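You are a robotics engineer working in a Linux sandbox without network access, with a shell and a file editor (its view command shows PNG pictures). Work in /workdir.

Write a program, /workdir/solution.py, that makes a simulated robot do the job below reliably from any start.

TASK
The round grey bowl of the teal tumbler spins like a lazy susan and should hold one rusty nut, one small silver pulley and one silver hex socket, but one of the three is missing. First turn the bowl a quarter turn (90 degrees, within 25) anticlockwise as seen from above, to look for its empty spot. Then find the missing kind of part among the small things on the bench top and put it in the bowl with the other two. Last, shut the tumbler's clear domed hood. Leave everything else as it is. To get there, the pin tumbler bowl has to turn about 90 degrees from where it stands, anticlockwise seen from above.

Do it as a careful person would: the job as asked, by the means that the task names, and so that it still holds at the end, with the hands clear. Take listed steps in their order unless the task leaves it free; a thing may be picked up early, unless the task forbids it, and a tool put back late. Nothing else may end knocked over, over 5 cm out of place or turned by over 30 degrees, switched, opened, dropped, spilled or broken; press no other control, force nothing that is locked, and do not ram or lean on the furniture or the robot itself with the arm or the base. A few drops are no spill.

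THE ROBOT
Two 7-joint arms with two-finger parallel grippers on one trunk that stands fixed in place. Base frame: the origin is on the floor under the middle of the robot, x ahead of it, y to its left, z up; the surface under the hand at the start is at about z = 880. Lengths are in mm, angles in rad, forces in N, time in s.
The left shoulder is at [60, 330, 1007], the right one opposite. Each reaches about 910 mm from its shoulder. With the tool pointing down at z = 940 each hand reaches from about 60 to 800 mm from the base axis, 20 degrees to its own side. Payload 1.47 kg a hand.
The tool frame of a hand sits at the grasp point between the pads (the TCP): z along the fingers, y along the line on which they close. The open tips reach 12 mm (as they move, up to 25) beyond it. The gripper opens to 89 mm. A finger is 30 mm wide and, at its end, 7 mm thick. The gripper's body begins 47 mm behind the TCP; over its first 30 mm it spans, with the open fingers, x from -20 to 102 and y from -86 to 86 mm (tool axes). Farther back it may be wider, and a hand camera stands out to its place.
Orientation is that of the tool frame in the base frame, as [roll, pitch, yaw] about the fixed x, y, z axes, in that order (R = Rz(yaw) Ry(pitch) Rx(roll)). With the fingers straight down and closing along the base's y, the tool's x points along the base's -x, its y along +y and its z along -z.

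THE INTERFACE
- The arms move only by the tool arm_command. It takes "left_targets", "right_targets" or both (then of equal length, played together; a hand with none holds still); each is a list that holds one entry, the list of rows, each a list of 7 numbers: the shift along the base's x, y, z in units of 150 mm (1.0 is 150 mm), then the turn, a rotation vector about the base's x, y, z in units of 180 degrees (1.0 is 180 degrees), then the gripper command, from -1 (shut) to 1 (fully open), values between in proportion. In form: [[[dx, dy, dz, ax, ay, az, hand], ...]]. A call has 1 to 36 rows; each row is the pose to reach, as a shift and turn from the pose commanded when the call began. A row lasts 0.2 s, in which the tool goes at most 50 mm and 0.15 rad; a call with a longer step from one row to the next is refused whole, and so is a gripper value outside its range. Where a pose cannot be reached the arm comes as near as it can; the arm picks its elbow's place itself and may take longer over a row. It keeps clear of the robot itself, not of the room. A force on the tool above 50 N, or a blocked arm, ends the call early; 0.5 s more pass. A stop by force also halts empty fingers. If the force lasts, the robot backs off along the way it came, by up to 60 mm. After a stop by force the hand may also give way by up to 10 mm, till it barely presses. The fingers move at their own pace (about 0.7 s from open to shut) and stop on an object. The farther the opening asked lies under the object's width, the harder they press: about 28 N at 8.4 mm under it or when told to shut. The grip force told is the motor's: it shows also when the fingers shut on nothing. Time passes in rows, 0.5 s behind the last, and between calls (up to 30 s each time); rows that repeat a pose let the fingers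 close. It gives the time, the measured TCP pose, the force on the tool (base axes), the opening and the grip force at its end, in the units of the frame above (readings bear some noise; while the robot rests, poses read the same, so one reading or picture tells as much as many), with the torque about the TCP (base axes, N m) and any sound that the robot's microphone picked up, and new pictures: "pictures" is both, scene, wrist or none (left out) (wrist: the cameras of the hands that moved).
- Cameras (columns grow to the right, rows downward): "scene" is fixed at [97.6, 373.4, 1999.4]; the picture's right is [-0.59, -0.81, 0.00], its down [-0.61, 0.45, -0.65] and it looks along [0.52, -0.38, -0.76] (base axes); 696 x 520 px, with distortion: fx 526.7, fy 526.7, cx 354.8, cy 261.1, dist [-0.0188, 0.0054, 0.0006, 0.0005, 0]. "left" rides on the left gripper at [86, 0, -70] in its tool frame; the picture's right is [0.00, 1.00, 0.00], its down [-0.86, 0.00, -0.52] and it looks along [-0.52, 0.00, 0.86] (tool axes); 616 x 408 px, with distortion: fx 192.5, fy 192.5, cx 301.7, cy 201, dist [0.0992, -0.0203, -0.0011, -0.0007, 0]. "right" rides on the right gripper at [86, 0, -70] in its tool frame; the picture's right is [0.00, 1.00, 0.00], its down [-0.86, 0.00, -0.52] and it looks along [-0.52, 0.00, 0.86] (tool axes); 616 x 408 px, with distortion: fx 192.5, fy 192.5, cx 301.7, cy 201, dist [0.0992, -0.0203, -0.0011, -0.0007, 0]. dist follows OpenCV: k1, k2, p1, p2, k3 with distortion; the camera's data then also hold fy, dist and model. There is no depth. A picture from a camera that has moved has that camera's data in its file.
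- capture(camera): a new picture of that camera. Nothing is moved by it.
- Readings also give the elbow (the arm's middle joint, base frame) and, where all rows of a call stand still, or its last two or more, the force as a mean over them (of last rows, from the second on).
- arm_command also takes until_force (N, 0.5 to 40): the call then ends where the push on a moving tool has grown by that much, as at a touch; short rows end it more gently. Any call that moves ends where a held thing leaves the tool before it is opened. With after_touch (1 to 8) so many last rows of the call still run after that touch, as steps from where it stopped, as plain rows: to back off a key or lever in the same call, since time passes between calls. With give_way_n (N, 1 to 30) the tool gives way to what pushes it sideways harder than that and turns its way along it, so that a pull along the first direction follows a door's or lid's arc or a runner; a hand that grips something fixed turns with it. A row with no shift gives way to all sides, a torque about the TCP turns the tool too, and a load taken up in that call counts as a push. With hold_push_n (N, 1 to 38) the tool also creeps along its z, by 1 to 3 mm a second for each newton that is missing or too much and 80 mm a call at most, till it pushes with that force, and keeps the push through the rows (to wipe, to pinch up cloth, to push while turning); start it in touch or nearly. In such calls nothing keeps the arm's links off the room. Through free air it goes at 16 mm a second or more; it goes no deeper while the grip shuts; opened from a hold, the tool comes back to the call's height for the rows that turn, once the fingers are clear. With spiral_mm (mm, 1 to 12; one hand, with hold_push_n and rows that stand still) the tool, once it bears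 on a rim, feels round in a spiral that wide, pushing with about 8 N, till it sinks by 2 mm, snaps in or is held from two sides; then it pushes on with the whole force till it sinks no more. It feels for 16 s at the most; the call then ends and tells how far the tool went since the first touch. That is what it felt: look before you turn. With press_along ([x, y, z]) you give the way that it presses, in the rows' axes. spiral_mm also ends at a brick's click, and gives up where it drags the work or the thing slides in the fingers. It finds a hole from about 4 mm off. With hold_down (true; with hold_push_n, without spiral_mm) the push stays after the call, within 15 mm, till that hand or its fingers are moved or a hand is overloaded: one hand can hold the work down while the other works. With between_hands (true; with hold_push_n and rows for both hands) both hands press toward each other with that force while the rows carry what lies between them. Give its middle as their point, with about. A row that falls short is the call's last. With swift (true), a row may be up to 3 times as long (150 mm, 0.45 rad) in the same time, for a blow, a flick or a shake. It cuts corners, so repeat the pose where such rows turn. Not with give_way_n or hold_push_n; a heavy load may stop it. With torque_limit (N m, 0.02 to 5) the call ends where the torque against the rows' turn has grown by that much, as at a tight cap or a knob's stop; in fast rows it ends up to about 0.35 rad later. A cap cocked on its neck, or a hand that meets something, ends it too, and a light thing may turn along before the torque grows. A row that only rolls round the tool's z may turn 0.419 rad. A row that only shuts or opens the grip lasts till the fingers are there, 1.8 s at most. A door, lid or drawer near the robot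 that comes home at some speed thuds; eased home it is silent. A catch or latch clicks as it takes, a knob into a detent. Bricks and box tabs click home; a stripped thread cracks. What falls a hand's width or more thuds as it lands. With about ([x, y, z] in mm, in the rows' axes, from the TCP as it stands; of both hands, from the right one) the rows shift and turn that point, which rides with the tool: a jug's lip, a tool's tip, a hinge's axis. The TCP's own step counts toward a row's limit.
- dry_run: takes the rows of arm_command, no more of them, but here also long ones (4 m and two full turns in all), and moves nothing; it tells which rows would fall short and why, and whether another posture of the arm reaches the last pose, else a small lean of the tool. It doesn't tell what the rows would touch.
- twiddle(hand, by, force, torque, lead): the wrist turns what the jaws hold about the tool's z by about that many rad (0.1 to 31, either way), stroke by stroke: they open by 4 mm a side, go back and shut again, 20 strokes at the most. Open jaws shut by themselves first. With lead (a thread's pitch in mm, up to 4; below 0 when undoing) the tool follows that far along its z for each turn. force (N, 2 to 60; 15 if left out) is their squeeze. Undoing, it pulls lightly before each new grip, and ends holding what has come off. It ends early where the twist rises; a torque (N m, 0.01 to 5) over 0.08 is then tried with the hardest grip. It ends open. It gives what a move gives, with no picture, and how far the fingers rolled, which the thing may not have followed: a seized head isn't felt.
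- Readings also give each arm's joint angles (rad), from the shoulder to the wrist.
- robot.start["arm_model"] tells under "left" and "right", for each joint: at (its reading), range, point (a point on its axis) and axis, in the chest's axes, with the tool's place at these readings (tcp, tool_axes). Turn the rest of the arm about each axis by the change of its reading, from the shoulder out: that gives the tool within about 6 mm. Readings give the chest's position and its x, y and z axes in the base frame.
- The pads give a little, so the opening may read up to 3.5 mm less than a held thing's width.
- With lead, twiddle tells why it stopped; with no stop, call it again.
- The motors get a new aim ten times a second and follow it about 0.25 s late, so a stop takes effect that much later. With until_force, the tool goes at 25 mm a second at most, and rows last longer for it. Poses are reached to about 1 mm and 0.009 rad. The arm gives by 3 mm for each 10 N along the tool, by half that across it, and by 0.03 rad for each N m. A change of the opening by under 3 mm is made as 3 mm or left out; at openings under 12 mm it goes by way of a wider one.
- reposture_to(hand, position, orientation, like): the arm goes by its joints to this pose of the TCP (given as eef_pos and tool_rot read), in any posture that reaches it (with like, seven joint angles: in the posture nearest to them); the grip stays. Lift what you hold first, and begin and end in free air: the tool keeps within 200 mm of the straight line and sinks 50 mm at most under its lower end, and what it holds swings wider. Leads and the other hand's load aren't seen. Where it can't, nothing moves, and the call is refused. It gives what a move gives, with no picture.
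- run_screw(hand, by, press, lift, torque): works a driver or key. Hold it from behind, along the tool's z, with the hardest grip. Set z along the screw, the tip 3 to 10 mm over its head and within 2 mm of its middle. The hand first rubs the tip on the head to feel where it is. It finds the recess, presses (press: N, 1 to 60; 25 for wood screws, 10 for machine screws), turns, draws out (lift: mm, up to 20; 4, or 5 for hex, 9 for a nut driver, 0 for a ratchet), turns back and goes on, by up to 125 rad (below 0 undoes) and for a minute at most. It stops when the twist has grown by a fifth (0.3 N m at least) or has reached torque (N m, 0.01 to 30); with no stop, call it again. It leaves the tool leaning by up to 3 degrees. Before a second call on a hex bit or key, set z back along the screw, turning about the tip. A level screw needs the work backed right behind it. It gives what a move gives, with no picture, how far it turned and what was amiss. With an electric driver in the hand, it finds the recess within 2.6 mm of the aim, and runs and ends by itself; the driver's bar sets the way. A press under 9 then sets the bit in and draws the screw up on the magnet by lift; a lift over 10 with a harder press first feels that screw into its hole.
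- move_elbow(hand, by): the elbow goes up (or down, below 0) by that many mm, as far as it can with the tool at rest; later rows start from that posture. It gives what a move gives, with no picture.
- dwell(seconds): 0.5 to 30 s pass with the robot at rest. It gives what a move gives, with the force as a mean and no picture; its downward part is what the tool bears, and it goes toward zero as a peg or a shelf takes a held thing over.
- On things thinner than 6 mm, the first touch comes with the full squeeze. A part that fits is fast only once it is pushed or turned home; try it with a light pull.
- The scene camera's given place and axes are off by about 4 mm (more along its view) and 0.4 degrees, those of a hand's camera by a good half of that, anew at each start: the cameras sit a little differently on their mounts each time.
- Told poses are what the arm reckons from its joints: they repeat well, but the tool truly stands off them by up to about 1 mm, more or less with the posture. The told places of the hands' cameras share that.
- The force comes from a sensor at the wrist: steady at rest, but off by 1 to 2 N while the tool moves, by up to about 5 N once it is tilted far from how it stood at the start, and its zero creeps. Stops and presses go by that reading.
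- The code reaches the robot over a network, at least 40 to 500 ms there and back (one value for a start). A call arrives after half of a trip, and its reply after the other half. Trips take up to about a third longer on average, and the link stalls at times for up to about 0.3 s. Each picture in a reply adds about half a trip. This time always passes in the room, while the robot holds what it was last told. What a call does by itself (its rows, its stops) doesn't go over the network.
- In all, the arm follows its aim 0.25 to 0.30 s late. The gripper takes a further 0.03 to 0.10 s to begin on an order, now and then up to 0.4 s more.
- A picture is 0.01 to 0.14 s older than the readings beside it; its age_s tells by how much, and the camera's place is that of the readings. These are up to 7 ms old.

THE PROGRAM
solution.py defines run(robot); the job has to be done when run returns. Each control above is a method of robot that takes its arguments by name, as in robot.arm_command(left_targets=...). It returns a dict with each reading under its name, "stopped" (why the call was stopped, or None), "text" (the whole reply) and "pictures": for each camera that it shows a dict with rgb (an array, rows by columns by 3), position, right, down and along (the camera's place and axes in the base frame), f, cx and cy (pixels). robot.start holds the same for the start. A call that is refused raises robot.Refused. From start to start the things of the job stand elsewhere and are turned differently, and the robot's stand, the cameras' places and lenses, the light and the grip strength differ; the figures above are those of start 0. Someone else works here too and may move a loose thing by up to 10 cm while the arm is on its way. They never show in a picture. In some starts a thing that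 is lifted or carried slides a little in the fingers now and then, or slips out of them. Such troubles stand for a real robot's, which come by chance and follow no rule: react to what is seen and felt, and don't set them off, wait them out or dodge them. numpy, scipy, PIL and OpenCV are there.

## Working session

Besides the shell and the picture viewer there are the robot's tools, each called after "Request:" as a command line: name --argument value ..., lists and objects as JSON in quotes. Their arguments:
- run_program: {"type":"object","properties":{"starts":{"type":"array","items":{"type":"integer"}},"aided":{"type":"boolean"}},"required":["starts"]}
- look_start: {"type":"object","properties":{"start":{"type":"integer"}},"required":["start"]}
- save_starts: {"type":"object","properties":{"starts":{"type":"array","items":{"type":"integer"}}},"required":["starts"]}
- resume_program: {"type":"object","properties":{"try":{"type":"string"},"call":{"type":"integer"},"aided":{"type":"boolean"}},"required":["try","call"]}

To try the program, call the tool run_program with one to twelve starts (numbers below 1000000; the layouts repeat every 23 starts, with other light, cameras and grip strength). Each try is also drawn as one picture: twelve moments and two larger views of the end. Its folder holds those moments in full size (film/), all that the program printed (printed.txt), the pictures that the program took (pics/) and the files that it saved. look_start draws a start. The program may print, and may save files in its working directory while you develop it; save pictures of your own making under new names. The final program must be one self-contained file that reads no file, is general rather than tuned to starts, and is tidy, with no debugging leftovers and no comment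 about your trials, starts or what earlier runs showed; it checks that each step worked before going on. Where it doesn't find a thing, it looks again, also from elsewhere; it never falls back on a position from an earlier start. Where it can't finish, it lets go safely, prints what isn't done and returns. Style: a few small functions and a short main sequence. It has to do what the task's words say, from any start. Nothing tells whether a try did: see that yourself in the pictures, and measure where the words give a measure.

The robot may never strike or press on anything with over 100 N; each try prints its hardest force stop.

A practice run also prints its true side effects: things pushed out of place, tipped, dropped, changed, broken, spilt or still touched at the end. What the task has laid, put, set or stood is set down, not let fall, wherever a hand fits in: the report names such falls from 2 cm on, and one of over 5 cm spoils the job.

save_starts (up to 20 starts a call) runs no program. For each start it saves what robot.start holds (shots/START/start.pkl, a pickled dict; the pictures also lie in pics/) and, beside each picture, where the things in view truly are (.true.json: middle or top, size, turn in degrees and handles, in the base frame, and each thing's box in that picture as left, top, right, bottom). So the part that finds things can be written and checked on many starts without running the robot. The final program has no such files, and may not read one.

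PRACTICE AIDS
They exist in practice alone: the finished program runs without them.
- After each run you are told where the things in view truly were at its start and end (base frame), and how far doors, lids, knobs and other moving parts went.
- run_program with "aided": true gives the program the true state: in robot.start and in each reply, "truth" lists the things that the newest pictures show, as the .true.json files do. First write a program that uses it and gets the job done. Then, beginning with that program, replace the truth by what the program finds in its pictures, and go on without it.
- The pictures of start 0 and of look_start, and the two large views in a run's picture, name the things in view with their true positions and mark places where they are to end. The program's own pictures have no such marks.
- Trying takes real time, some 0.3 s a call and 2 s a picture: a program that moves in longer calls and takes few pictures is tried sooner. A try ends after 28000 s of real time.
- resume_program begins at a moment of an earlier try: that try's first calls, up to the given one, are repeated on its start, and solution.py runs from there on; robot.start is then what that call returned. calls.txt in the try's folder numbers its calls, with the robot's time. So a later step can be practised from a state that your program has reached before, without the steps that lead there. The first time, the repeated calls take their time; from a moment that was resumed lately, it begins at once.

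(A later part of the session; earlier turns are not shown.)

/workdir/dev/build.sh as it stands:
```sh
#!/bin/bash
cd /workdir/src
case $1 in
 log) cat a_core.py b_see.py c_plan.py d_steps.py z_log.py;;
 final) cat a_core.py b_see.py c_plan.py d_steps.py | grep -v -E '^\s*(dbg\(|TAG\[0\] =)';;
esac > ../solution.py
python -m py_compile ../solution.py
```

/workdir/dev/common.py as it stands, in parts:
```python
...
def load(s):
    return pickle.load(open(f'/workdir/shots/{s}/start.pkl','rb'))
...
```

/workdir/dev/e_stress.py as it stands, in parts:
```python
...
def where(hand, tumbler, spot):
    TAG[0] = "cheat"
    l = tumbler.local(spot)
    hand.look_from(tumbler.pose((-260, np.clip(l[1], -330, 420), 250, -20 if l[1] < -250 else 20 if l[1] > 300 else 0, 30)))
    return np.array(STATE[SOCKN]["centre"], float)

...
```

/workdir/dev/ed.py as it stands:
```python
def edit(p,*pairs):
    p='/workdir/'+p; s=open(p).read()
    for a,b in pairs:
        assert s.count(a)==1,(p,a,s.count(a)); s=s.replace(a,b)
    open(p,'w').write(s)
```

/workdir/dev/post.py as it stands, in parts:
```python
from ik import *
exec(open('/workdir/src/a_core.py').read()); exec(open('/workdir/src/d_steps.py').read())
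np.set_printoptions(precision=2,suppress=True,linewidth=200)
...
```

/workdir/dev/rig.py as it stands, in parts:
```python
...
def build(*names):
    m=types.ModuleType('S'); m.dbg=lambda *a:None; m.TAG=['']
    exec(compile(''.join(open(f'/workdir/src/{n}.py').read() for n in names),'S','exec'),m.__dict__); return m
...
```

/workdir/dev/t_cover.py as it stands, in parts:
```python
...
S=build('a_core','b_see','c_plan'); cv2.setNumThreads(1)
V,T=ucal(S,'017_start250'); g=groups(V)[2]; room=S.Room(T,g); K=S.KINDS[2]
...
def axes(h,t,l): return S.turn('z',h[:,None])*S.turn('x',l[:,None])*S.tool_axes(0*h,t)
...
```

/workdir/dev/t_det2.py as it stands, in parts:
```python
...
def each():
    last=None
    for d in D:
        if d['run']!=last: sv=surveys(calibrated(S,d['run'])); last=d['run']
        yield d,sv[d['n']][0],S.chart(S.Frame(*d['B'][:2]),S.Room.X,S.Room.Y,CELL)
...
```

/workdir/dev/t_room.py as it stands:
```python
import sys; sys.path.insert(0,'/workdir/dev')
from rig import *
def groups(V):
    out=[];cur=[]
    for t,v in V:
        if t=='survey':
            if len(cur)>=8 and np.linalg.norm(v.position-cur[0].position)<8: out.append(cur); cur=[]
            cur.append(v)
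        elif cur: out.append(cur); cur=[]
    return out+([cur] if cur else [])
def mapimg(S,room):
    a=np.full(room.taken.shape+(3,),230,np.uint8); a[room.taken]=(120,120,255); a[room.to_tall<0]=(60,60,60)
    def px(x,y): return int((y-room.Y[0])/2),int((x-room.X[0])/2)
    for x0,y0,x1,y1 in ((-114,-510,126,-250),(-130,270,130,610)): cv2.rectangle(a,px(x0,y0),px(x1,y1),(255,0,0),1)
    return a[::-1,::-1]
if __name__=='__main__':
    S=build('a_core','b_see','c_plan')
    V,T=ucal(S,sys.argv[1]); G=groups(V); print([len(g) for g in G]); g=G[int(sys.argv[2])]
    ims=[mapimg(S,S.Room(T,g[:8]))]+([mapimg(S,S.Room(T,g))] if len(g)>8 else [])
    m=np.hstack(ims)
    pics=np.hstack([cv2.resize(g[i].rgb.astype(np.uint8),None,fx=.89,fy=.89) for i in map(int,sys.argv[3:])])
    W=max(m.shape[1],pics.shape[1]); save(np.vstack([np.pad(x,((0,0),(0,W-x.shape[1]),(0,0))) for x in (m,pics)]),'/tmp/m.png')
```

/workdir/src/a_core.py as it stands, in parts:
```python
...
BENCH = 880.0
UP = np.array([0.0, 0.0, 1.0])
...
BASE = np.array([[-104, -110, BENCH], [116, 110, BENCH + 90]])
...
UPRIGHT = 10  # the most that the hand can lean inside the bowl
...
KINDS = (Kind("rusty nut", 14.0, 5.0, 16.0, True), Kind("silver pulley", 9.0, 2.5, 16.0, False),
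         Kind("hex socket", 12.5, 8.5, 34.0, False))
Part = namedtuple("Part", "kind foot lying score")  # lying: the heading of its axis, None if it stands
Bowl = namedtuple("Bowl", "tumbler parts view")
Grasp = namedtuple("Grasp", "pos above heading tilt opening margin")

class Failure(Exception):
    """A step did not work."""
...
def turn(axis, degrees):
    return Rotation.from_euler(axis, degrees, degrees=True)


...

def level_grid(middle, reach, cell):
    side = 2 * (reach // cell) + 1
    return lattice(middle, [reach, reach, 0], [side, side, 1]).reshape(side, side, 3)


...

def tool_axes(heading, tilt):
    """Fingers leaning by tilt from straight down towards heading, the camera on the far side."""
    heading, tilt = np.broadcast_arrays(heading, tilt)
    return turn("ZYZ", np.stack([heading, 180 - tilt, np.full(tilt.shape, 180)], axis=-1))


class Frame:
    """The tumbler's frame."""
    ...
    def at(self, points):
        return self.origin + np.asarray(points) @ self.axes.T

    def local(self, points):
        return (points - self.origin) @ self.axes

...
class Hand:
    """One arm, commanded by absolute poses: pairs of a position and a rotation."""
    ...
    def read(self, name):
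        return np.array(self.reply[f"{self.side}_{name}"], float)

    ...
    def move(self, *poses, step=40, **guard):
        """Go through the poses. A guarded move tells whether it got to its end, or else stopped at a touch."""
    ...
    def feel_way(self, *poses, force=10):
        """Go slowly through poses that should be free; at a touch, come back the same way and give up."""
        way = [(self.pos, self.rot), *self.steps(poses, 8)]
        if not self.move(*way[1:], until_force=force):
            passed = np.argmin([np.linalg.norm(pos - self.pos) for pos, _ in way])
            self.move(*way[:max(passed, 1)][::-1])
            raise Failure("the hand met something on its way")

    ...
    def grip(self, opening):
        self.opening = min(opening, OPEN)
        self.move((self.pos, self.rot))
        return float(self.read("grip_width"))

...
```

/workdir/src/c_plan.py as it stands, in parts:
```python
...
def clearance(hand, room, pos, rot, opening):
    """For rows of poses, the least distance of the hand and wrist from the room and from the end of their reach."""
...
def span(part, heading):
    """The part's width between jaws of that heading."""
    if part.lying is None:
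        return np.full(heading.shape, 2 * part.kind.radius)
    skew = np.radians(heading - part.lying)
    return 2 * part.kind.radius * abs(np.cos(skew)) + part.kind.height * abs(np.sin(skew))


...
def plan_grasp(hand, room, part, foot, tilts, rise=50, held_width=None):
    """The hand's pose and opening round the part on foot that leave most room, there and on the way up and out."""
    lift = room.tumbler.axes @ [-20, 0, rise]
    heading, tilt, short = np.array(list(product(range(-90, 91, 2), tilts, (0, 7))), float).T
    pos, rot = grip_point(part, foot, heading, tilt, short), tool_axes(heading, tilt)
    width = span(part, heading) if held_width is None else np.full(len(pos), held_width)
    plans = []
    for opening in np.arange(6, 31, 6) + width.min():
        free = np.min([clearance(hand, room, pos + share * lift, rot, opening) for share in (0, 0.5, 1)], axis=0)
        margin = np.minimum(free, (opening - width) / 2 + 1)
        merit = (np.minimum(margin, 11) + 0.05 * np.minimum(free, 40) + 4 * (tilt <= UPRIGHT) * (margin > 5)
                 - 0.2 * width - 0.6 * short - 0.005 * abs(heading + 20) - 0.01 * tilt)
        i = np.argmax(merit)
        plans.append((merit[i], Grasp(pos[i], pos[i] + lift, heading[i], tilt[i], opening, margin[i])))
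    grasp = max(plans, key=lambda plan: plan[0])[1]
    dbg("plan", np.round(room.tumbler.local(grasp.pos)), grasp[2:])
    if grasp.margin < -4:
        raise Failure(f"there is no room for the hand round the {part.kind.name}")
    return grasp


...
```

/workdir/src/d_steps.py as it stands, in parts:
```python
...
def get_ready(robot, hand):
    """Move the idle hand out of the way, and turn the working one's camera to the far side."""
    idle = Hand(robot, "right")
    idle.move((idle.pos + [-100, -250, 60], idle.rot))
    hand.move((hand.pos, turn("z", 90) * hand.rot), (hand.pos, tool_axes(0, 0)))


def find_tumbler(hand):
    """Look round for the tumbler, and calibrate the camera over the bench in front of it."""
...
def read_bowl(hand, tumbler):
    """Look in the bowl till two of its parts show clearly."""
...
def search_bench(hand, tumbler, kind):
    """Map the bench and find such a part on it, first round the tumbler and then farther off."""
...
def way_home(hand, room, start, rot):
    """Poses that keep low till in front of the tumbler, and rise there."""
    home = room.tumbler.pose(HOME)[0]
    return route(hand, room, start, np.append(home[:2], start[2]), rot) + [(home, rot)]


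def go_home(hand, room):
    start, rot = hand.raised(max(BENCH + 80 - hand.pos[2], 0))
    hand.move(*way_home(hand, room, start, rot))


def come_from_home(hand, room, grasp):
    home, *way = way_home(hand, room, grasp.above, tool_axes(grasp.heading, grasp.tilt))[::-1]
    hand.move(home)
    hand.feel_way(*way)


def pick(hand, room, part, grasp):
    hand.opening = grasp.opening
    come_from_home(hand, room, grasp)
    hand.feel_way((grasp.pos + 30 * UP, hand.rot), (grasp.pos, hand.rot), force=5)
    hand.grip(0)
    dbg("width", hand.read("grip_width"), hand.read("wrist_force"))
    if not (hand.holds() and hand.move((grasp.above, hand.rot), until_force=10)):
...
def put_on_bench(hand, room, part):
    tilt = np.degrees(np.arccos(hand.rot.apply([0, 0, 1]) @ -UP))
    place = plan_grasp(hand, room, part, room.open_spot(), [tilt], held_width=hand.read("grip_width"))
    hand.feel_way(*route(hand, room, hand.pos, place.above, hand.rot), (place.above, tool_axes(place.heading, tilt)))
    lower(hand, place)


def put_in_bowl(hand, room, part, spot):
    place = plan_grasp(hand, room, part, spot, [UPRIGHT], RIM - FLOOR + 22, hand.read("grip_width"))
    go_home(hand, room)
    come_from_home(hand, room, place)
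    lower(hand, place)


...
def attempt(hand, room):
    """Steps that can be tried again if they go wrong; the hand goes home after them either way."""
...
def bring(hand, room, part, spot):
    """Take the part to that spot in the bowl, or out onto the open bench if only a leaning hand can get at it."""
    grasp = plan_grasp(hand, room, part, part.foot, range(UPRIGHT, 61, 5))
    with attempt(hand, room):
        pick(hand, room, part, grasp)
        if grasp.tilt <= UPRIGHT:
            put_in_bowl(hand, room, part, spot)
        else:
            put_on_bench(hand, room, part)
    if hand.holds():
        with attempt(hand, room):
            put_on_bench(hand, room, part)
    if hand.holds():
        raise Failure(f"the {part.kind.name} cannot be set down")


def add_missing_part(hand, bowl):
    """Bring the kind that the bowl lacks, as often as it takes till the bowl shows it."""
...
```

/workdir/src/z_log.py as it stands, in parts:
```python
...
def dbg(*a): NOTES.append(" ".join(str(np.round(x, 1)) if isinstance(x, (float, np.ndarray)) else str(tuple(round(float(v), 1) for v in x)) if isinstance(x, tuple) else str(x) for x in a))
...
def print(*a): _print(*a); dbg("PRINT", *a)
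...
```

```bash
cd /workdir; cat > dev/t_rake.py <<'E'
import sys; sys.path.insert(0,'/workdir/dev')
from t_cover import *
def rake(hand,part):
    heading,tilt,lean,side=np.array(list(product(range(-90,91,15),range(-20,51,10),range(-45,46,15),(-14,-7,0,7,14))),float).T
    rot=axes(heading,tilt,lean); M=rot.as_matrix()
    ok=-M[:,2,2]>0.6; heading,tilt,lean,side,M=[v[ok] for v in (heading,tilt,lean,side,M)]; rot=rot[ok]
    half=abs(M)@[15,8,0]
    tips=part.foot+np.column_stack([24+half[:,0]+20*np.maximum(M[:,0,2],0),side,3+half[:,2]])
    pos=tips-rot.apply([0,0,25])
    free=np.min([S.clearance(hand,room,pos+s,rot,0) for s in ([0,0,0],[0,0,35],[-50,0,35],[-50,0,0],[-100,0,0])],axis=0)
    over=half[:,1]+12-abs(side)>10
    free=np.where(over,free,-50)
    i=np.argmax(free)
    return [free[(tilt>=0)&(abs(lean)<=30)].max(),free[tilt>=0].max(),free[abs(side)<8].max(),free.max(),heading[i],tilt[i],lean[i],side[i]]
def job2(i):
    x,y,a,tx=C[i,:4]; ty=[130,130,130,80,80,30,80][i%7]
    hand=types.SimpleNamespace(shoulder=np.array([60,330,1007.])+[714-tx,80-ty,0])
    return list(C[i,[0,1,2,3,4,8]])+rake(hand,S.Part(K,T.at([x,y,880]),a,1))
C=np.load('/tmp/cover.npy')
if __name__=='__main__':
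    R=np.array(Pool(2).map(job2,np.flatnonzero(C[:,4]<2)))
    for m in (0,2,4): print(m,(R[:,6:10]>m).mean(axis=0).round(2).tolist(), (np.maximum(R[:,5:6],R[:,6:10])>m).mean(axis=0).round(2).tolist())
    print(R[np.argsort(R[:,1])].round().astype(int)[::2])
E
time python dev/t_rake.py
```

```text
0 [1.0, 1.0, 0.96, 1.0] [1.0, 1.0, 1.0, 1.0]
2 [0.91, 0.91, 0.8, 0.91] [0.91, 0.91, 0.86, 0.91]
4 [0.75, 0.75, 0.62, 0.75] [0.8, 0.8, 0.71, 0.8]
[[   0 -234  166  614  -10   -8    3    3    2    3  -30   40    0   14]
 [ -33 -233  163  614   -8   -8   10   10    5   10   30   10  -30   14]
 [ -80 -231   82  664   -5    0   11   11    9   11  -30   20  -15   14]
 [ -54 -231   28  714   -6   -4   11   11   10   11   15   20  -30   14]
 [ -92 -231   29  664    1    6   12   12   11   12  -30   20  -15   14]
 [ -71 -230  149  614   -5   -2   12   12   10   12  -30   20  -15   14]
 [ -74 -230  108  614   -4   -1   13   13   11   13  -30   20  -15   14]
 [ -40 -230  111  614   -5   -5   12   12    8   12   15   20  -30   14]
 [ -81 -229   11  614   -3    2   13   13   11   13  -30   20  -15   14]
 [ -64 -229  131  614   -2    0   13   13   11   13   15   20  -30   14]
 [ -91 -229  123  664    1    6   14   14   11   14  -30   20  -15   14]
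 [  -3 -225   69  614   -3   -3   11   11    9   11   30   20  -30   14]
 [ -26 -223   87  614   -2    0   14   14    8   14   30   20  -30   14]
 [ -13 -214  114  614    1    4   15   15   15   15   30   20  -30    7]
 [  -8 -175  104  714   -1    7   16   16   16   16  -15   50   15   -7]
 [ -13 -165   29  664    2    7   17   17   12   17   30   40  -30  -14]
 [ -14 -141  172  614   -5    5    8    8    6    8  -30   10   15  -14]
 [ -60 -137  134  664    2    7   10   10    3   10   45   40  -30  -14]
 [ -33 -134   67  664   -4    3    6    6    2    6  -15   40   30  -14]
 [   6 -131  141  664  -17    2    3    3    0    3  -15   40   30  -14]
 [ -23 -131  132  614   -4    3    4    4    3    4   30   50  -15  -14]
 [ -19 -130  113  614   -5    3    4    4    2    4   30   50  -15  -14]
 [ -53 -130  145  664   -4    7    3    3    2    3   45   40  -30  -14]
 [ -53 -130   75  614   -3    7    3    3    1    3   45   40  -30  -14]
 [   4 -129   31  664  -10    1    2    2    1    2  -15   40   30  -14]
 [ -23 -129   26  714   -6    1    2    2    0    2   30   50  -15  -14]
 [ -15 -128  156  714  -14    0    2    2    0    2   30   50  -15  -14]
 [ -32 -128   87  664  -11    0    2    2    2    2  -30   20   30  -14]]
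real	0m30.762s
user	0m54.529s
sys	0m1.758s
```

```bash
cd /workdir; cat > /tmp/e.py <<'E'
import sys; sys.path.insert(0,'/workdir/dev')
from ed import edit
edit('src/a_core.py',
('''def tool_axes(heading, tilt):
    """Fingers leaning by tilt from straight down towards heading, the camera on the far side."""
    heading, tilt = np.broadcast_arrays(heading, tilt)
    return turn("ZYZ", np.stack([heading, 180 - tilt, np.full(tilt.shape, 180)], axis=-1))
''','''def tool_axes(heading, tilt, lean=0):
    """Fingers tipped from straight down by tilt towards heading and by lean to the left; the camera is ahead."""
    return turn("ZXY", np.stack(np.broadcast_arrays(heading, lean, -tilt), axis=-1)) * turn("x", 180)
'''),
('''Grasp = namedtuple("Grasp", "pos above heading tilt opening margin")''','''Plan = namedtuple("Plan", "pos above rot tilt opening margin")'''),
('''def level_grid(''','''def choices(*ranges):
    return np.array(list(product(*ranges)), float).T


def level_grid('''))
edit('src/c_plan.py',
('''    heading, tilt, short = np.array(list(product(range(-90, 91, 2), tilts, (0, 7))), float).T
''','''    heading, tilt, short = choices(range(-90, 91, 2), tilts, (0, 7))
'''),
('''Grasp(pos[i], pos[i] + lift, heading[i], tilt[i], opening, margin[i])))
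    grasp = max(plans, key=lambda plan: plan[0])[1]
    dbg("plan", np.round(room.tumbler.local(grasp.pos)), grasp[2:])
    if grasp.margin < -4:
        raise Failure(f"there is no room for the hand round the {part.kind.name}")
    return grasp
''','''Plan(pos[i], pos[i] + lift, rot[i], tilt[i], opening, margin[i])))
    dbg("plan", *(lambda p: (np.round(room.tumbler.local(p.pos)), p.rot.as_euler("xyz", degrees=True)[2], p[3:]))(max(plans, key=lambda plan: plan[0])[1]))
    return max(plans, key=lambda plan: plan[0])[1]


def rake_stroke(room, part):
    """The shift that takes the part out in front of the machines, but not to the bench's edge."""
    depth = room.tumbler.local(part.foot)[0]
    goal = max(min(depth - 30, BASE[0, 0] - 70), room.edge + 50)
    return room.tumbler.axes @ [min(goal - depth, 0), 0, 0]


def plan_rake(hand, room, part):
    """The pose of the shut fingers behind the part that leaves most room, there and all along the stroke."""
    heading, tilt, lean, side = choices(range(-45, 46, 15), range(10, 51, 10), range(-30, 31, 15), range(-14, 15, 7))
    rot = tool_axes(heading, tilt, lean)
    along, tips = rot.apply(UP), abs(rot.as_matrix()) @ [15, 8, 0]
    overhang = np.maximum(-along[:, 0] / along[:, 2], 0) * (part.kind.height if part.lying is None else 20)
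    behind = span(part, np.full(len(side), room.tumbler.yaw + 90)) / 2 + tips[:, 0] + overhang + 3
    pos = part.foot + (np.column_stack([behind, side, tips[:, 2] + 4]) - 25 * along) @ room.tumbler.axes.T
    rot, stroke, lift = turn("z", room.tumbler.yaw) * rot, rake_stroke(room, part), (part.kind.height + 5) * UP
    free = np.min([clearance(hand, room, pos + share * stroke + up * lift, rot, 0)
                   for share in np.linspace(0, 1, 6) for up in (0, 1)], axis=0)
    i = np.argmax(np.minimum(free, 7) + 0.05 * free - 0.2 * abs(side) - 0.02 * (abs(lean) + abs(heading) + tilt))
    dbg("rake", np.round(room.tumbler.local(pos[i])), (heading[i], tilt[i], lean[i], side[i], free[i]))
    return Plan(pos[i], pos[i] + lift, rot[i], tilt[i], 0, free[i])
'''))
edit('src/d_steps.py',
('''def come_from_home(hand, room, grasp):
    home, *way = way_home(hand, room, grasp.above, tool_axes(grasp.heading, grasp.tilt))[::-1]
    hand.move(home)
    hand.feel_way(*way)


def pick(hand, room, part, grasp):
    hand.opening = grasp.opening
    come_from_home(hand, room, grasp)
    hand.feel_way((grasp.pos + 30 * UP, hand.rot), (grasp.pos, hand.rot), force=5)
    hand.grip(0)
''','''def come_from_home(hand, room, plan):
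    home, *way = way_home(hand, room, plan.above, plan.rot)[::-1]
    hand.move(home)
    hand.feel_way(*way)


def reach(hand, room, plan):
    hand.opening = plan.opening
    come_from_home(hand, room, plan)
    hand.feel_way((plan.pos + 30 * UP, plan.rot), (plan.pos, plan.rot), force=5)


def rake(hand, room, part, plan):
    reach(hand, room, plan)
    hand.feel_way((plan.pos + rake_stroke(room, part), plan.rot))


def pick(hand, room, part, grasp):
    reach(hand, room, grasp)
    hand.grip(0)
'''),
('''(place.above, tool_axes(place.heading, tilt)))''','''(place.above, place.rot))'''),
('''    """Take the part to that spot in the bowl, or out onto the open bench if only a leaning hand can get at it."""
    grasp = plan_grasp(hand, room, part, part.foot, range(UPRIGHT, 61, 5))
    with attempt(hand, room):
        pick(hand, room, part, grasp)
        if grasp.tilt <= UPRIGHT:
            put_in_bowl(hand, room, part, spot)
        else:
            put_on_bench(hand, room, part)
''','''    """Take the part to that spot in the bowl, or first out onto the open bench if it is hard to get at."""
    plan = grasp = plan_grasp(hand, room, part, part.foot, range(UPRIGHT, 61, 5))
    if grasp.margin < 2:
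        plan = max(grasp, plan_rake(hand, room, part), key=lambda each: each.margin)
    if plan.margin < -4:
        raise Failure(f"there is no room for the hand at the {part.kind.name}")
    with attempt(hand, room):
        if plan is not grasp:
            rake(hand, room, part, plan)
        elif grasp.tilt > UPRIGHT:
            pick(hand, room, part, grasp)
            put_on_bench(hand, room, part)
        else:
            pick(hand, room, part, grasp)
            put_in_bowl(hand, room, part, spot)
'''))
E
python /tmp/e.py; grep -E "^bowl|shift" runs/017_start250/notes.txt | head -5
cat > dev/e_resume.py <<'E'

def run(robot):
    robot.start.setdefault("chest position", [0, 0, 1006.9]); 
    if "arm_model" not in robot.start: robot.start["arm_model"] = {"left": {"point": [[60, 330, 0]]}}
    hand = Hand(robot, "left"); hand.camera_shift = np.array(SHIFT)
    bowl = read_bowl(hand, Frame(*FRAME))
    try: add_missing_part(hand, bowl)
    except Failure as f: print("FAILED", f)
E
(cat src/a_core.py src/b_see.py src/c_plan.py src/d_steps.py; echo "SHIFT=[1.8,-2.5,-0.8]; FRAME=(715.5,80,0.)"; cat dev/e_resume.py src/z_log.py) > solution.py; python - <<'E'
import sys; sys.path.insert(0,'/workdir/dev')
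from rig import *
S=build('a_core')
print((S.tool_axes(20,30)*S.turn("ZYZ",[20,150,180]).inv()).magnitude(), S.tool_axes(0,0,20).apply([0,0,1]), pickle.load(open('runs/017_start250/log.pkl','rb'))[0]['arm_model']['left']['point'][0])
E
```

```text
rough [700.  86.   0.] 0.0 shift [ 1.8 -2.5 -0.8]
bowl [716.2  80.7] 0.0 0.89 [  0. -27.] 0.74 [-28.   0.] 0.16 [-46.  17.]
bowl [716.8  80.7] 0.0 0.88 [ 19. -19.] 0.73 [-20. -21.] 0.10 [-24. -47.]
bowl [716.7  80.8] 0.0 0.91 [26.  0.] 0.76 [  2. -30.] 0.10 [-50.  14.]
bowl [716.8  80.7] 0.0 0.91 [27.  0.] 0.76 [  2. -30.] 0.11 [-50.  14.]
2.0504989172980277e-16 [ 0.   0.3 -0.9] [60.0, 330.0, 0.0]
```

Request:
resume_program --try "017_start250" --call 146

```text
start 250: the program ran to its end; ended at 470 s after 118 calls; force stops 0; side effects: none; picture: runs/018_start250/film.png
truly, at the start (base frame, mm): pin tumbler bowl middle [714.0, 80.0, 988.0], turned to -0.0 degrees (shut 0.0, open 360.0); sixteen millimeter hex socket middle [792.0, -105.0, 897.0], turned -153.0 degrees; pin tumbler bowl floor top [714.0, 80.0, 976.0], turned -90.0 degrees; pin tumbler hood middle [816.0, 80.0, 1227.0], turned to 110.0 degrees (shut 0.0, open 110.0); powder coat oven door middle [585.0, 520.0, 1068.0], turned to -0.0 degrees (shut 0.0, open 85.0); settled yellow quart paint can middle [475.0, -500.0, 941.0], turned -90.0 degrees; paint shaker lid middle [709.0, -300.0, 1124.0], turned to -0.0 degrees (shut 0.0, open 110.0); powder coat oven timer dial middle [581.0, 398.0, 924.0], turned to 0.0 degrees (shut 0.0, open 120.0); paint shaker timer dial middle [591.0, -382.0, 924.0], turned to 0.0 degrees (shut 0.0, open 120.0); paint shaker start button middle [596.0, -220.0, 905.0], slid to -0.0 (shut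 0.0, open 3.0); powder coat oven heat dial middle [581.0, 520.0, 924.0], turned to 0.0 degrees (shut 0.0, open 120.0); lead screw coupler middle [608.0, 250.0, 892.0], turned 90.0 degrees
truly, at the end (base frame, mm): pin tumbler bowl middle [714.0, 80.0, 988.0], turned to 90.1 degrees (shut 0.0, open 360.0); sixteen millimeter hex socket middle [696.0, 89.0, 988.0], turned 66.0 degrees; pin tumbler bowl floor top [714.0, 80.0, 976.0], turned 0.0 degrees; pin tumbler hood middle [816.0, 80.0, 1227.0], turned to 110.0 degrees (shut 0.0, open 110.0); pin tumbler timer dial middle [601.0, 18.0, 924.0], turned to 0.0 degrees (shut 0.0, open 120.0); pin tumbler start button middle [606.0, 140.0, 905.0], slid to -0.0 (shut 0.0, open 3.0); belt pulley middle [714.0, 50.0, 984.0], turned -180.0 degrees; pin tumbler middle [720.0, 80.0, 990.0], turned -90.0 degrees; lead screw coupler middle [608.0, 250.0, 892.0], turned 90.0 degrees; paint shaker start button middle [596.0, -220.0, 905.0], slid to -0.0 (shut 0.0, open 3.0); powder coat oven timer dial middle [581.0, 398.0, 924.0], turned to 0.0 degrees (shut 0.0, open 120.0); paint shaker lid middle [709.0, -300.0, 1124.0], turned to -0.0 degrees (shut 0.0, open 110.0); settled yellow quart paint can middle [475.0, -500.0, 941.0], turned -90.0 degrees; paint shaker cradle middle [714.0, -300.0, 998.0], slid to -0.0 (shut -30.0, open 30.0); powder coat oven door middle [585.0, 520.0, 1068.0], turned to -0.0 degrees (shut 0.0, open 85.0)
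truly, parts that move: pin tumbler bowl turns from 0 (shut) to 360 (open) degrees: -0 at the start, -0.2 to 90.6 on the way, 90.1 at the end; pin tumbler hood turns from 0 (shut) to 110 (open) degrees: 110 at the start, 110 to 110 on the way, 110 at the end; powder coat oven door turns from 0 (shut) to 85 (open) degrees: -0 at the start, -0 to -0 on the way, -0 at the end; paint shaker lid turns from 0 (shut) to 110 (open) degrees: -0 at the start, -0 to -0 on the way, -0 at the end; powder coat oven timer dial turns from 0 (shut) to 120 (open) degrees: 0 at the start, 0 to 0 on the way, 0 at the end; paint shaker timer dial turns from 0 (shut) to 120 (open) degrees: 0 at the start, 0 to 0 on the way, 0 at the end; paint shaker start button slides from 0 (shut) to 3 (open) mm: -0 at the start, -0 to -0 on the way, -0 at the end; powder coat oven heat dial turns from 0 (shut) to 120 (open) degrees: 0 at the start, 0 to 0 on the way, 0 at the end
```

```bash
cd /workdir; bash dev/build.sh log; cut -c1-150 runs/018_start250/notes.txt
```

```text
bowl [716.2  80.5] 0.0 0.92 [27.  1.] 0.79 [  2. -30.] 0.11 [-35. -42.]
parts 0.76 [ -67. -135.] 90 0.47 [-101.  261.] 170 0.46 [-101.  262.] 170
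plan [ -70. -139.  912.] 56.0 (20.0, 37.0, -2.1)
rake [ -33. -150.  912.] (0.0, 50.0, 30.0, -7.0, 7.0)
bowl [716.3  80.5] 0.0 0.92 [27.  1.] 0.78 [  2. -30.] 0.11 [-50.  14.]
gain 7.3
parts 0.84 [-131. -112.] 30 0.46 [-94. 258.] 0 0.42 [-114.  169.] 80
plan [-139. -117.  910.] 30.0 (10.0, 49.0, 12.5)
width 25.2 [ 0.1  0.4 -0.4]
plan [ -23.   10. 1006.] -24.0 (10.0, 37.2, 6.3)
   [ 108 stopped: stopped in row 10 (left hand): the force on the tool changed [0.2, -0.1, -0.2] ]
touched down at [0.4 0.  1.4] [ 0.2 -0.1 -0.2] 24.8
bowl [716.3  80.7] -0.2 0.94 [27.  0.] 0.75 [  2. -30.] 0.15 [-34.  -5.]
gain 80.9
```

```bash
cd /workdir; cat > /tmp/e.py <<'E'
import sys; sys.path.insert(0,'/workdir/dev')
from ed import edit
edit('src/d_steps.py',
('''    if plan.margin < -4:
        raise Failure(f"there is no room for the hand at the {part.kind.name}")
    with attempt(hand, room):
''','''    with attempt(hand, room):
'''),
('''def reach(hand, room, plan):
''','''def reach(hand, room, plan):
    if plan.margin < -4:
        raise Failure("there is no room for the hand at the part")
'''))
E
python /tmp/e.py
cat > dev/e_drop.py <<'E'

SOCKN = "sixteen millimeter hex socket"
def drop(hand, room, part, spot=None):
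    w = hand.read("grip_width")
    for _ in range(60):
        x, y = RNG.uniform(-105, 0), RNG.choice([RNG.uniform(-235, -205), RNG.uniform(-150, -122)])
        plan = plan_grasp(hand, room, part, room.tumbler.at([x, y, BENCH + 40]), [RNG.choice([20, 35, 50])], 15, w + 8)
        if plan.margin > 3: break
    dbg("DROP", np.array([x, y]))
    go_home(hand, room); come_from_home(hand, room, plan); hand.feel_way((plan.pos, plan.rot))
    hand.grip(w + 12); hand.move((plan.above + 10 * UP, plan.rot), step=10)
    DONE.append(1)
put_in_bowl = put_on_bench = drop
DONE = []
def run(robot):
    global RNG
    hand = Hand(robot, "left")
    get_ready(robot, hand)
    bowl = read_bowl(hand, find_tumbler(hand)); tumbler = bowl.tumbler; kind = KINDS[2]
    RNG = np.random.default_rng(int(robot.start["pictures"]["left"]["rgb"].sum())); last = 0; n = 0
    for k in range(16):
        try: room, part = search_bench(hand, tumbler, kind)
        except Failure as trouble:
            print("LOST", trouble, tumbler.local(np.array(STATE[SOCKN]["centre"]))); return
        t = STATE[SOCKN]; dbg("TRUE", tumbler.local(np.array(t["centre"])), t.get("yaw"))
        bring(hand, room, part, None)
        n = n + 1 if len(DONE) == last else 0; last = len(DONE)
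        if n >= 4: print("STUCK"); return
E
cat src/a_core.py src/b_see.py src/c_plan.py <(grep -v 'dbg("plan"' /dev/null) src/d_steps.py dev/e_drop.py src/z_log.py > solution.py
```

```text
(no output)
```

Request:
run_program --starts '[23,35,30,46]' --aided true

```text
start 23: the program ran to its end; ended at 453 s after 251 calls; force stops 0; side effects: socket is still touched; picture: runs/019_start23/film.png
truly, at the start (base frame, mm): pin tumbler bowl middle [614.0, 130.0, 988.0], turned to -0.0 degrees (shut 0.0, open 360.0); sixteen millimeter hex socket middle [581.0, -27.0, 897.0], turned -98.0 degrees; pin tumbler bowl floor top [614.0, 130.0, 976.0], turned -90.0 degrees; pin tumbler hood middle [716.0, 130.0, 1227.0], turned to 110.0 degrees (shut 0.0, open 110.0); paint shaker lid middle [609.0, -250.0, 1124.0], turned to -0.0 degrees (shut 0.0, open 110.0); settled yellow quart paint can middle [375.0, -450.0, 941.0], turned -90.0 degrees; powder coat oven door middle [485.0, 570.0, 1068.0], turned to -0.0 degrees (shut 0.0, open 85.0); paint shaker timer dial middle [491.0, -332.0, 924.0], turned to 0.0 degrees (shut 0.0, open 120.0); powder coat oven timer dial middle [481.0, 448.0, 924.0], turned to 0.0 degrees (shut 0.0, open 120.0); paint shaker cradle middle [614.0, -250.0, 998.0], slid to -0.0 (shut -30.0, open 30.0); lead screw coupler middle [508.0, 300.0, 892.0], turned 90.0 degrees; pin tumbler start button middle [506.0, 190.0, 905.0], slid to -0.0 (shut 0.0, open 3.0); paint shaker start button middle [496.0, -170.0, 905.0], slid to -0.0 (shut 0.0, open 3.0); belt pulley middle [584.0, 130.0, 984.0], turned 90.0 degrees; powder coat oven heat dial middle [481.0, 570.0, 924.0], turned to 0.0 degrees (shut 0.0, open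 120.0); paint shaker middle [620.0, -250.0, 1000.0], turned -90.0 degrees
truly, at the end (base frame, mm): pin tumbler bowl middle [614.0, 130.0, 988.0], turned to -0.0 degrees (shut 0.0, open 360.0); sixteen millimeter hex socket middle [417.0, 134.0, 1077.0], turned 135.0 degrees; pin tumbler bowl floor top [614.0, 130.0, 976.0], turned -90.0 degrees; pin tumbler hood middle [716.0, 130.0, 1227.0], turned to 110.0 degrees (shut 0.0, open 110.0); belt pulley middle [584.0, 130.0, 984.0], turned 90.0 degrees; pin tumbler timer dial middle [501.0, 68.0, 924.0], turned to 0.0 degrees (shut 0.0, open 120.0); pin tumbler start button middle [506.0, 190.0, 905.0], slid to -0.0 (shut 0.0, open 3.0); pin tumbler middle [620.0, 130.0, 990.0], turned -90.0 degrees; lead screw coupler middle [508.0, 300.0, 892.0], turned 90.0 degrees; paint shaker start button middle [496.0, -170.0, 905.0], slid to -0.0 (shut 0.0, open 3.0); powder coat oven timer dial middle [481.0, 448.0, 924.0], turned to 0.0 degrees (shut 0.0, open 120.0); settled yellow quart paint can middle [375.0, -450.0, 941.0], turned -90.0 degrees; frothy silicone cup middle [365.0, -730.0, 920.0], turned 90.0 degrees; paint shaker lid middle [609.0, -250.0, 1124.0], turned to -0.0 degrees (shut 0.0, open 110.0); paint shaker cradle middle [614.0, -250.0, 998.0], slid to -0.0 (shut -30.0, open 30.0); powder coat oven door middle [485.0, 570.0, 1068.0], turned to -0.0 degrees (shut 0.0, open 85.0)
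truly, parts that move: pin tumbler bowl turns from 0 (shut) to 360 (open) degrees: -0 at the start, -0 to -0 on the way, -0 at the end; pin tumbler hood turns from 0 (shut) to 110 (open) degrees: 110 at the start, 110 to 110 on the way, 110 at the end; paint shaker lid turns from 0 (shut) to 110 (open) degrees: -0 at the start, -0 to -0 on the way, -0 at the end; powder coat oven door turns from 0 (shut) to 85 (open) degrees: -0 at the start, -0 to -0 on the way, -0 at the end; paint shaker timer dial turns from 0 (shut) to 120 (open) degrees: 0 at the start, 0 to 0 on the way, 0 at the end; powder coat oven timer dial turns from 0 (shut) to 120 (open) degrees: 0 at the start, 0 to 0 on the way, 0 at the end; paint shaker cradle slides from -30 (shut) to 30 (open) mm: -0 at the start, -0 to -0 on the way, -0 at the end; pin tumbler start button slides from 0 (shut) to 3 (open) mm: -0 at the start, -0 to -0 on the way, -0 at the end
Trying again: the hand met something on its way
Trying again: the hand met something on its way
CRASH "solution.py", line 839, in bring
    raise Failure(f"the {part.kind.name} cannot be set down")
<run_path>.Failure: the hex socket cannot be set down

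start 35: the program ran to its end; ended at 174 s after 115 calls; force stops 0; side effects: none; picture: runs/019_start35/film.png
truly, at the start (base frame, mm): pin tumbler bowl middle [664.0, 80.0, 988.0], turned to -0.0 degrees (shut 0.0, open 360.0); sixteen millimeter hex socket middle [554.0, -119.0, 897.0], turned 165.0 degrees; pin tumbler bowl floor top [664.0, 80.0, 976.0], turned -90.0 degrees; pin tumbler hood middle [766.0, 80.0, 1227.0], turned to 110.0 degrees (shut 0.0, open 110.0); powder coat oven door middle [535.0, 520.0, 1068.0], turned to -0.0 degrees (shut 0.0, open 85.0); settled yellow quart paint can middle [425.0, -500.0, 941.0], turned -90.0 degrees; paint shaker lid middle [659.0, -300.0, 1124.0], turned to -0.0 degrees (shut 0.0, open 110.0); powder coat oven timer dial middle [531.0, 398.0, 924.0], turned to 0.0 degrees (shut 0.0, open 120.0); paint shaker timer dial middle [541.0, -382.0, 924.0], turned to 0.0 degrees (shut 0.0, open 120.0); paint shaker start button middle [546.0, -220.0, 905.0], slid to -0.0 (shut 0.0, open 3.0); paint shaker cradle middle [664.0, -300.0, 998.0], slid to -0.0 (shut -30.0, open 30.0); powder coat oven heat dial middle [531.0, 520.0, 924.0], turned to 0.0 degrees (shut 0.0, open 120.0); lead screw coupler middle [558.0, 250.0, 892.0], turned 90.0 degrees; pin tumbler start button middle [556.0, 140.0, 905.0], slid to -0.0 (shut 0.0, open 3.0); paint shaker middle [670.0, -300.0, 1000.0], turned -90.0 degrees
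truly, at the end (base frame, mm): pin tumbler bowl middle [664.0, 80.0, 988.0], turned to -0.0 degrees (shut 0.0, open 360.0); sixteen millimeter hex socket middle [484.0, -98.0, 897.0], turned 161.0 degrees; pin tumbler bowl floor top [664.0, 80.0, 976.0], turned -90.0 degrees; pin tumbler hood middle [766.0, 80.0, 1227.0], turned to 110.0 degrees (shut 0.0, open 110.0); pin tumbler timer dial middle [551.0, 18.0, 924.0], turned to 0.0 degrees (shut 0.0, open 120.0); paint shaker start button middle [546.0, -220.0, 905.0], slid to -0.0 (shut 0.0, open 3.0); belt pulley middle [634.0, 80.0, 984.0], turned 90.0 degrees; pin tumbler start button middle [556.0, 140.0, 905.0], slid to -0.0 (shut 0.0, open 3.0); pin tumbler middle [670.0, 80.0, 990.0], turned -90.0 degrees; paint shaker cradle middle [664.0, -300.0, 998.0], slid to -0.0 (shut -30.0, open 30.0); paint shaker middle [670.0, -300.0, 1000.0], turned -90.0 degrees; paint shaker timer dial middle [541.0, -382.0, 924.0], turned to 0.0 degrees (shut 0.0, open 120.0); paint shaker lid middle [659.0, -300.0, 1124.0], turned to -0.0 degrees (shut 0.0, open 110.0); lead screw coupler middle [558.0, 250.0, 892.0], turned 90.0 degrees; pin tumbler cord middle [868.0, -54.0, 936.0]; paint shaker cord middle [868.0, -212.0, 942.0]
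truly, parts that move: pin tumbler bowl turns from 0 (shut) to 360 (open) degrees: -0 at the start, -0 to -0 on the way, -0 at the end; pin tumbler hood turns from 0 (shut) to 110 (open) degrees: 110 at the start, 110 to 110 on the way, 110 at the end; powder coat oven door turns from 0 (shut) to 85 (open) degrees: -0 at the start, -0 to -0 on the way, -0 at the end; paint shaker lid turns from 0 (shut) to 110 (open) degrees: -0 at the start, -0 to -0 on the way, -0 at the end; powder coat oven timer dial turns from 0 (shut) to 120 (open) degrees: 0 at the start, 0 to 0 on the way, 0 at the end; paint shaker timer dial turns from 0 (shut) to 120 (open) degrees: 0 at the start, 0 to 0 on the way, 0 at the end; paint shaker start button slides from 0 (shut) to 3 (open) mm: -0 at the start, -0 to -0 on the way, -0 at the end; paint shaker cradle slides from -30 (shut) to 30 (open) mm: -0 at the start, -0 to -0 on the way, -0 at the end
Trying again: the hex socket did not come with the hand
Trying again: stopped in row 2 (left hand): the held thing left the tool; the commanded pose is now the measured one
CRASH ve
    raise Failure(stop)
<run_path>.Failure: stopped in row 1 (left hand): the held thing left the tool; the commanded pose is now the measured one

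start 30: the program ran to its end; ended at 787 s after 471 calls; force stops 0; side effects: none; picture: runs/019_start30/film.png
truly, at the start (base frame, mm): pin tumbler bowl middle [714.0, 80.0, 988.0], turned to -0.0 degrees (shut 0.0, open 360.0); sixteen millimeter hex socket middle [529.0, -11.0, 897.0], turned 152.0 degrees; pin tumbler bowl floor top [714.0, 80.0, 976.0], turned -90.0 degrees; pin tumbler hood middle [816.0, 80.0, 1227.0], turned to 110.0 degrees (shut 0.0, open 110.0); powder coat oven door middle [585.0, 520.0, 1068.0], turned to -0.0 degrees (shut 0.0, open 85.0); settled yellow quart paint can middle [475.0, -500.0, 941.0], turned -90.0 degrees; paint shaker lid middle [709.0, -300.0, 1124.0], turned to -0.0 degrees (shut 0.0, open 110.0); powder coat oven timer dial middle [581.0, 398.0, 924.0], turned to 0.0 degrees (shut 0.0, open 120.0); paint shaker timer dial middle [591.0, -382.0, 924.0], turned to 0.0 degrees (shut 0.0, open 120.0); paint shaker start button middle [596.0, -220.0, 905.0], slid to -0.0 (shut 0.0, open 3.0); powder coat oven heat dial middle [581.0, 520.0, 924.0], turned to 0.0 degrees (shut 0.0, open 120.0); lead screw coupler middle [608.0, 250.0, 892.0], turned 90.0 degrees
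truly, at the end (base frame, mm): pin tumbler bowl middle [714.0, 80.0, 988.0], turned to -0.0 degrees (shut 0.0, open 360.0); sixteen millimeter hex socket middle [567.0, -166.0, 892.0], turned -147.0 degrees; pin tumbler bowl floor top [714.0, 80.0, 976.0], turned -90.0 degrees; pin tumbler hood middle [816.0, 80.0, 1227.0], turned to 110.0 degrees (shut 0.0, open 110.0); belt pulley middle [684.0, 80.0, 984.0], turned 90.0 degrees; pin tumbler timer dial middle [601.0, 18.0, 924.0], turned to 0.0 degrees (shut 0.0, open 120.0); pin tumbler start button middle [606.0, 140.0, 905.0], slid to -0.0 (shut 0.0, open 3.0); pin tumbler middle [720.0, 80.0, 990.0], turned -90.0 degrees; lead screw coupler middle [608.0, 250.0, 892.0], turned 90.0 degrees; powder coat oven timer dial middle [581.0, 398.0, 924.0], turned to 0.0 degrees (shut 0.0, open 120.0); paint shaker start button middle [596.0, -220.0, 905.0], slid to -0.0 (shut 0.0, open 3.0); paint shaker lid middle [709.0, -300.0, 1124.0], turned to -0.0 degrees (shut 0.0, open 110.0); settled yellow quart paint can middle [475.0, -500.0, 941.0], turned -90.0 degrees; paint shaker cradle middle [714.0, -300.0, 998.0], slid to -0.0 (shut -30.0, open 30.0); powder coat oven door middle [585.0, 520.0, 1068.0], turned to -0.0 degrees (shut 0.0, open 85.0)
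truly, parts that move: pin tumbler bowl turns from 0 (shut) to 360 (open) degrees: -0 at the start, -0 to -0 on the way, -0 at the end; pin tumbler hood turns from 0 (shut) to 110 (open) degrees: 110 at the start, 110 to 110 on the way, 110 at the end; powder coat oven door turns from 0 (shut) to 85 (open) degrees: -0 at the start, -0 to -0 on the way, -0 at the end; paint shaker lid turns from 0 (shut) to 110 (open) degrees: -0 at the start, -0 to -0 on the way, -0 at the end; powder coat oven timer dial turns from 0 (shut) to 120 (open) degrees: 0 at the start, 0 to 0 on the way, 0 at the end; paint shaker timer dial turns from 0 (shut) to 120 (open) degrees: 0 at the start, 0 to 0 on the way, 0 at the end; paint shaker start button slides from 0 (shut) to 3 (open) mm: -0 at the start, -0 to -0 on the way, -0 at the end; powder coat oven heat dial turns from 0 (shut) to 120 (open) degrees: 0 at the start, 0 to 0 on the way, 0 at the end
Trying again: the hand met something on its way
Trying again: the hand met something on its way
Trying again: the hand met something on its way
STUCK

start 46: the program ran to its end; ended at 1694 s after 868 calls; force stops 0; side effects: none; picture: runs/019_start46/film.png
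truly, at the start (base frame, mm): pin tumbler bowl middle [614.0, 130.0, 988.0], turned to -0.0 degrees (shut 0.0, open 360.0); sixteen millimeter hex socket middle [581.0, -27.0, 897.0], turned -98.0 degrees; pin tumbler bowl floor top [614.0, 130.0, 976.0], turned -90.0 degrees; pin tumbler hood middle [716.0, 130.0, 1227.0], turned to 110.0 degrees (shut 0.0, open 110.0); paint shaker lid middle [609.0, -250.0, 1124.0], turned to -0.0 degrees (shut 0.0, open 110.0); settled yellow quart paint can middle [375.0, -450.0, 941.0], turned -90.0 degrees; powder coat oven door middle [485.0, 570.0, 1068.0], turned to -0.0 degrees (shut 0.0, open 85.0); paint shaker timer dial middle [491.0, -332.0, 924.0], turned to 0.0 degrees (shut 0.0, open 120.0); powder coat oven timer dial middle [481.0, 448.0, 924.0], turned to 0.0 degrees (shut 0.0, open 120.0); paint shaker cradle middle [614.0, -250.0, 998.0], slid to -0.0 (shut -30.0, open 30.0); lead screw coupler middle [508.0, 300.0, 892.0], turned 90.0 degrees; pin tumbler start button middle [506.0, 190.0, 905.0], slid to -0.0 (shut 0.0, open 3.0); paint shaker start button middle [496.0, -170.0, 905.0], slid to -0.0 (shut 0.0, open 3.0); belt pulley middle [584.0, 130.0, 984.0], turned 90.0 degrees; powder coat oven heat dial middle [481.0, 570.0, 924.0], turned to 0.0 degrees (shut 0.0, open 120.0); paint shaker middle [620.0, -250.0, 1000.0], turned -90.0 degrees
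truly, at the end (base frame, mm): pin tumbler bowl middle [614.0, 130.0, 988.0], turned to -0.0 degrees (shut 0.0, open 360.0); sixteen millimeter hex socket middle [547.0, -79.0, 893.0], turned 122.0 degrees; pin tumbler bowl floor top [614.0, 130.0, 976.0], turned -90.0 degrees; pin tumbler hood middle [716.0, 130.0, 1227.0], turned to 110.0 degrees (shut 0.0, open 110.0); pin tumbler timer dial middle [501.0, 68.0, 924.0], turned to 0.0 degrees (shut 0.0, open 120.0); belt pulley middle [584.0, 130.0, 984.0], turned 90.0 degrees; pin tumbler start button middle [506.0, 190.0, 905.0], slid to -0.0 (shut 0.0, open 3.0); pin tumbler middle [620.0, 130.0, 990.0], turned -90.0 degrees; lead screw coupler middle [508.0, 300.0, 892.0], turned 90.0 degrees; powder coat oven timer dial middle [481.0, 448.0, 924.0], turned to 0.0 degrees (shut 0.0, open 120.0); paint shaker start button middle [496.0, -170.0, 905.0], slid to -0.0 (shut 0.0, open 3.0); settled yellow quart paint can middle [375.0, -450.0, 941.0], turned -90.0 degrees; frothy silicone cup middle [365.0, -730.0, 920.0], turned 90.0 degrees; paint shaker lid middle [609.0, -250.0, 1124.0], turned to -0.0 degrees (shut 0.0, open 110.0); paint shaker cradle middle [614.0, -250.0, 998.0], slid to -0.0 (shut -30.0, open 30.0); powder coat oven door middle [485.0, 570.0, 1068.0], turned to -0.0 degrees (shut 0.0, open 85.0)
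truly, parts that move: pin tumbler bowl turns from 0 (shut) to 360 (open) degrees: -0 at the start, -0 to -0 on the way, -0 at the end; pin tumbler hood turns from 0 (shut) to 110 (open) degrees: 110 at the start, 110 to 110 on the way, 110 at the end; paint shaker lid turns from 0 (shut) to 110 (open) degrees: -0 at the start, -0 to -0 on the way, -0 at the end; powder coat oven door turns from 0 (shut) to 85 (open) degrees: -0 at the start, -0 to -0 on the way, -0 at the end; paint shaker timer dial turns from 0 (shut) to 120 (open) degrees: 0 at the start, 0 to 0 on the way, 0 at the end; powder coat oven timer dial turns from 0 (shut) to 120 (open) degrees: 0 at the start, 0 to 0 on the way, 0 at the end; paint shaker cradle slides from -30 (shut) to 30 (open) mm: -0 at the start, -0 to -0 on the way, -0 at the end; pin tumbler start button slides from 0 (shut) to 3 (open) mm: -0 at the start, -0 to -0 on the way, -0 at the end
Trying again: the hex socket did not come with the hand
Trying again: stopped in row 5 (left hand): the held thing left the tool; the commanded pose is now the measured one
Trying again: stopped in row 7 (left hand): the held thing left the tool; the commanded pose is now the measured one
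Trying again: stopped in row 36 (left hand): the held thing left the tool; the commanded pose is now the measured one
Trying again: stopped in row 4 (left hand): the held thing left the tool; the commanded pose is now the measured one
Trying again: stopped in row 9 (left hand): the held thing left the tool; the commanded pose is now the measured one
Trying again: stopped in row 2 (left hand): the held thing left the tool; the commanded pose is now the measured one
Trying again: the hand met something on its way
Trying again: stopped in row 1 (left hand): the held thing left the tool; the commanded pose is now the measured one
```

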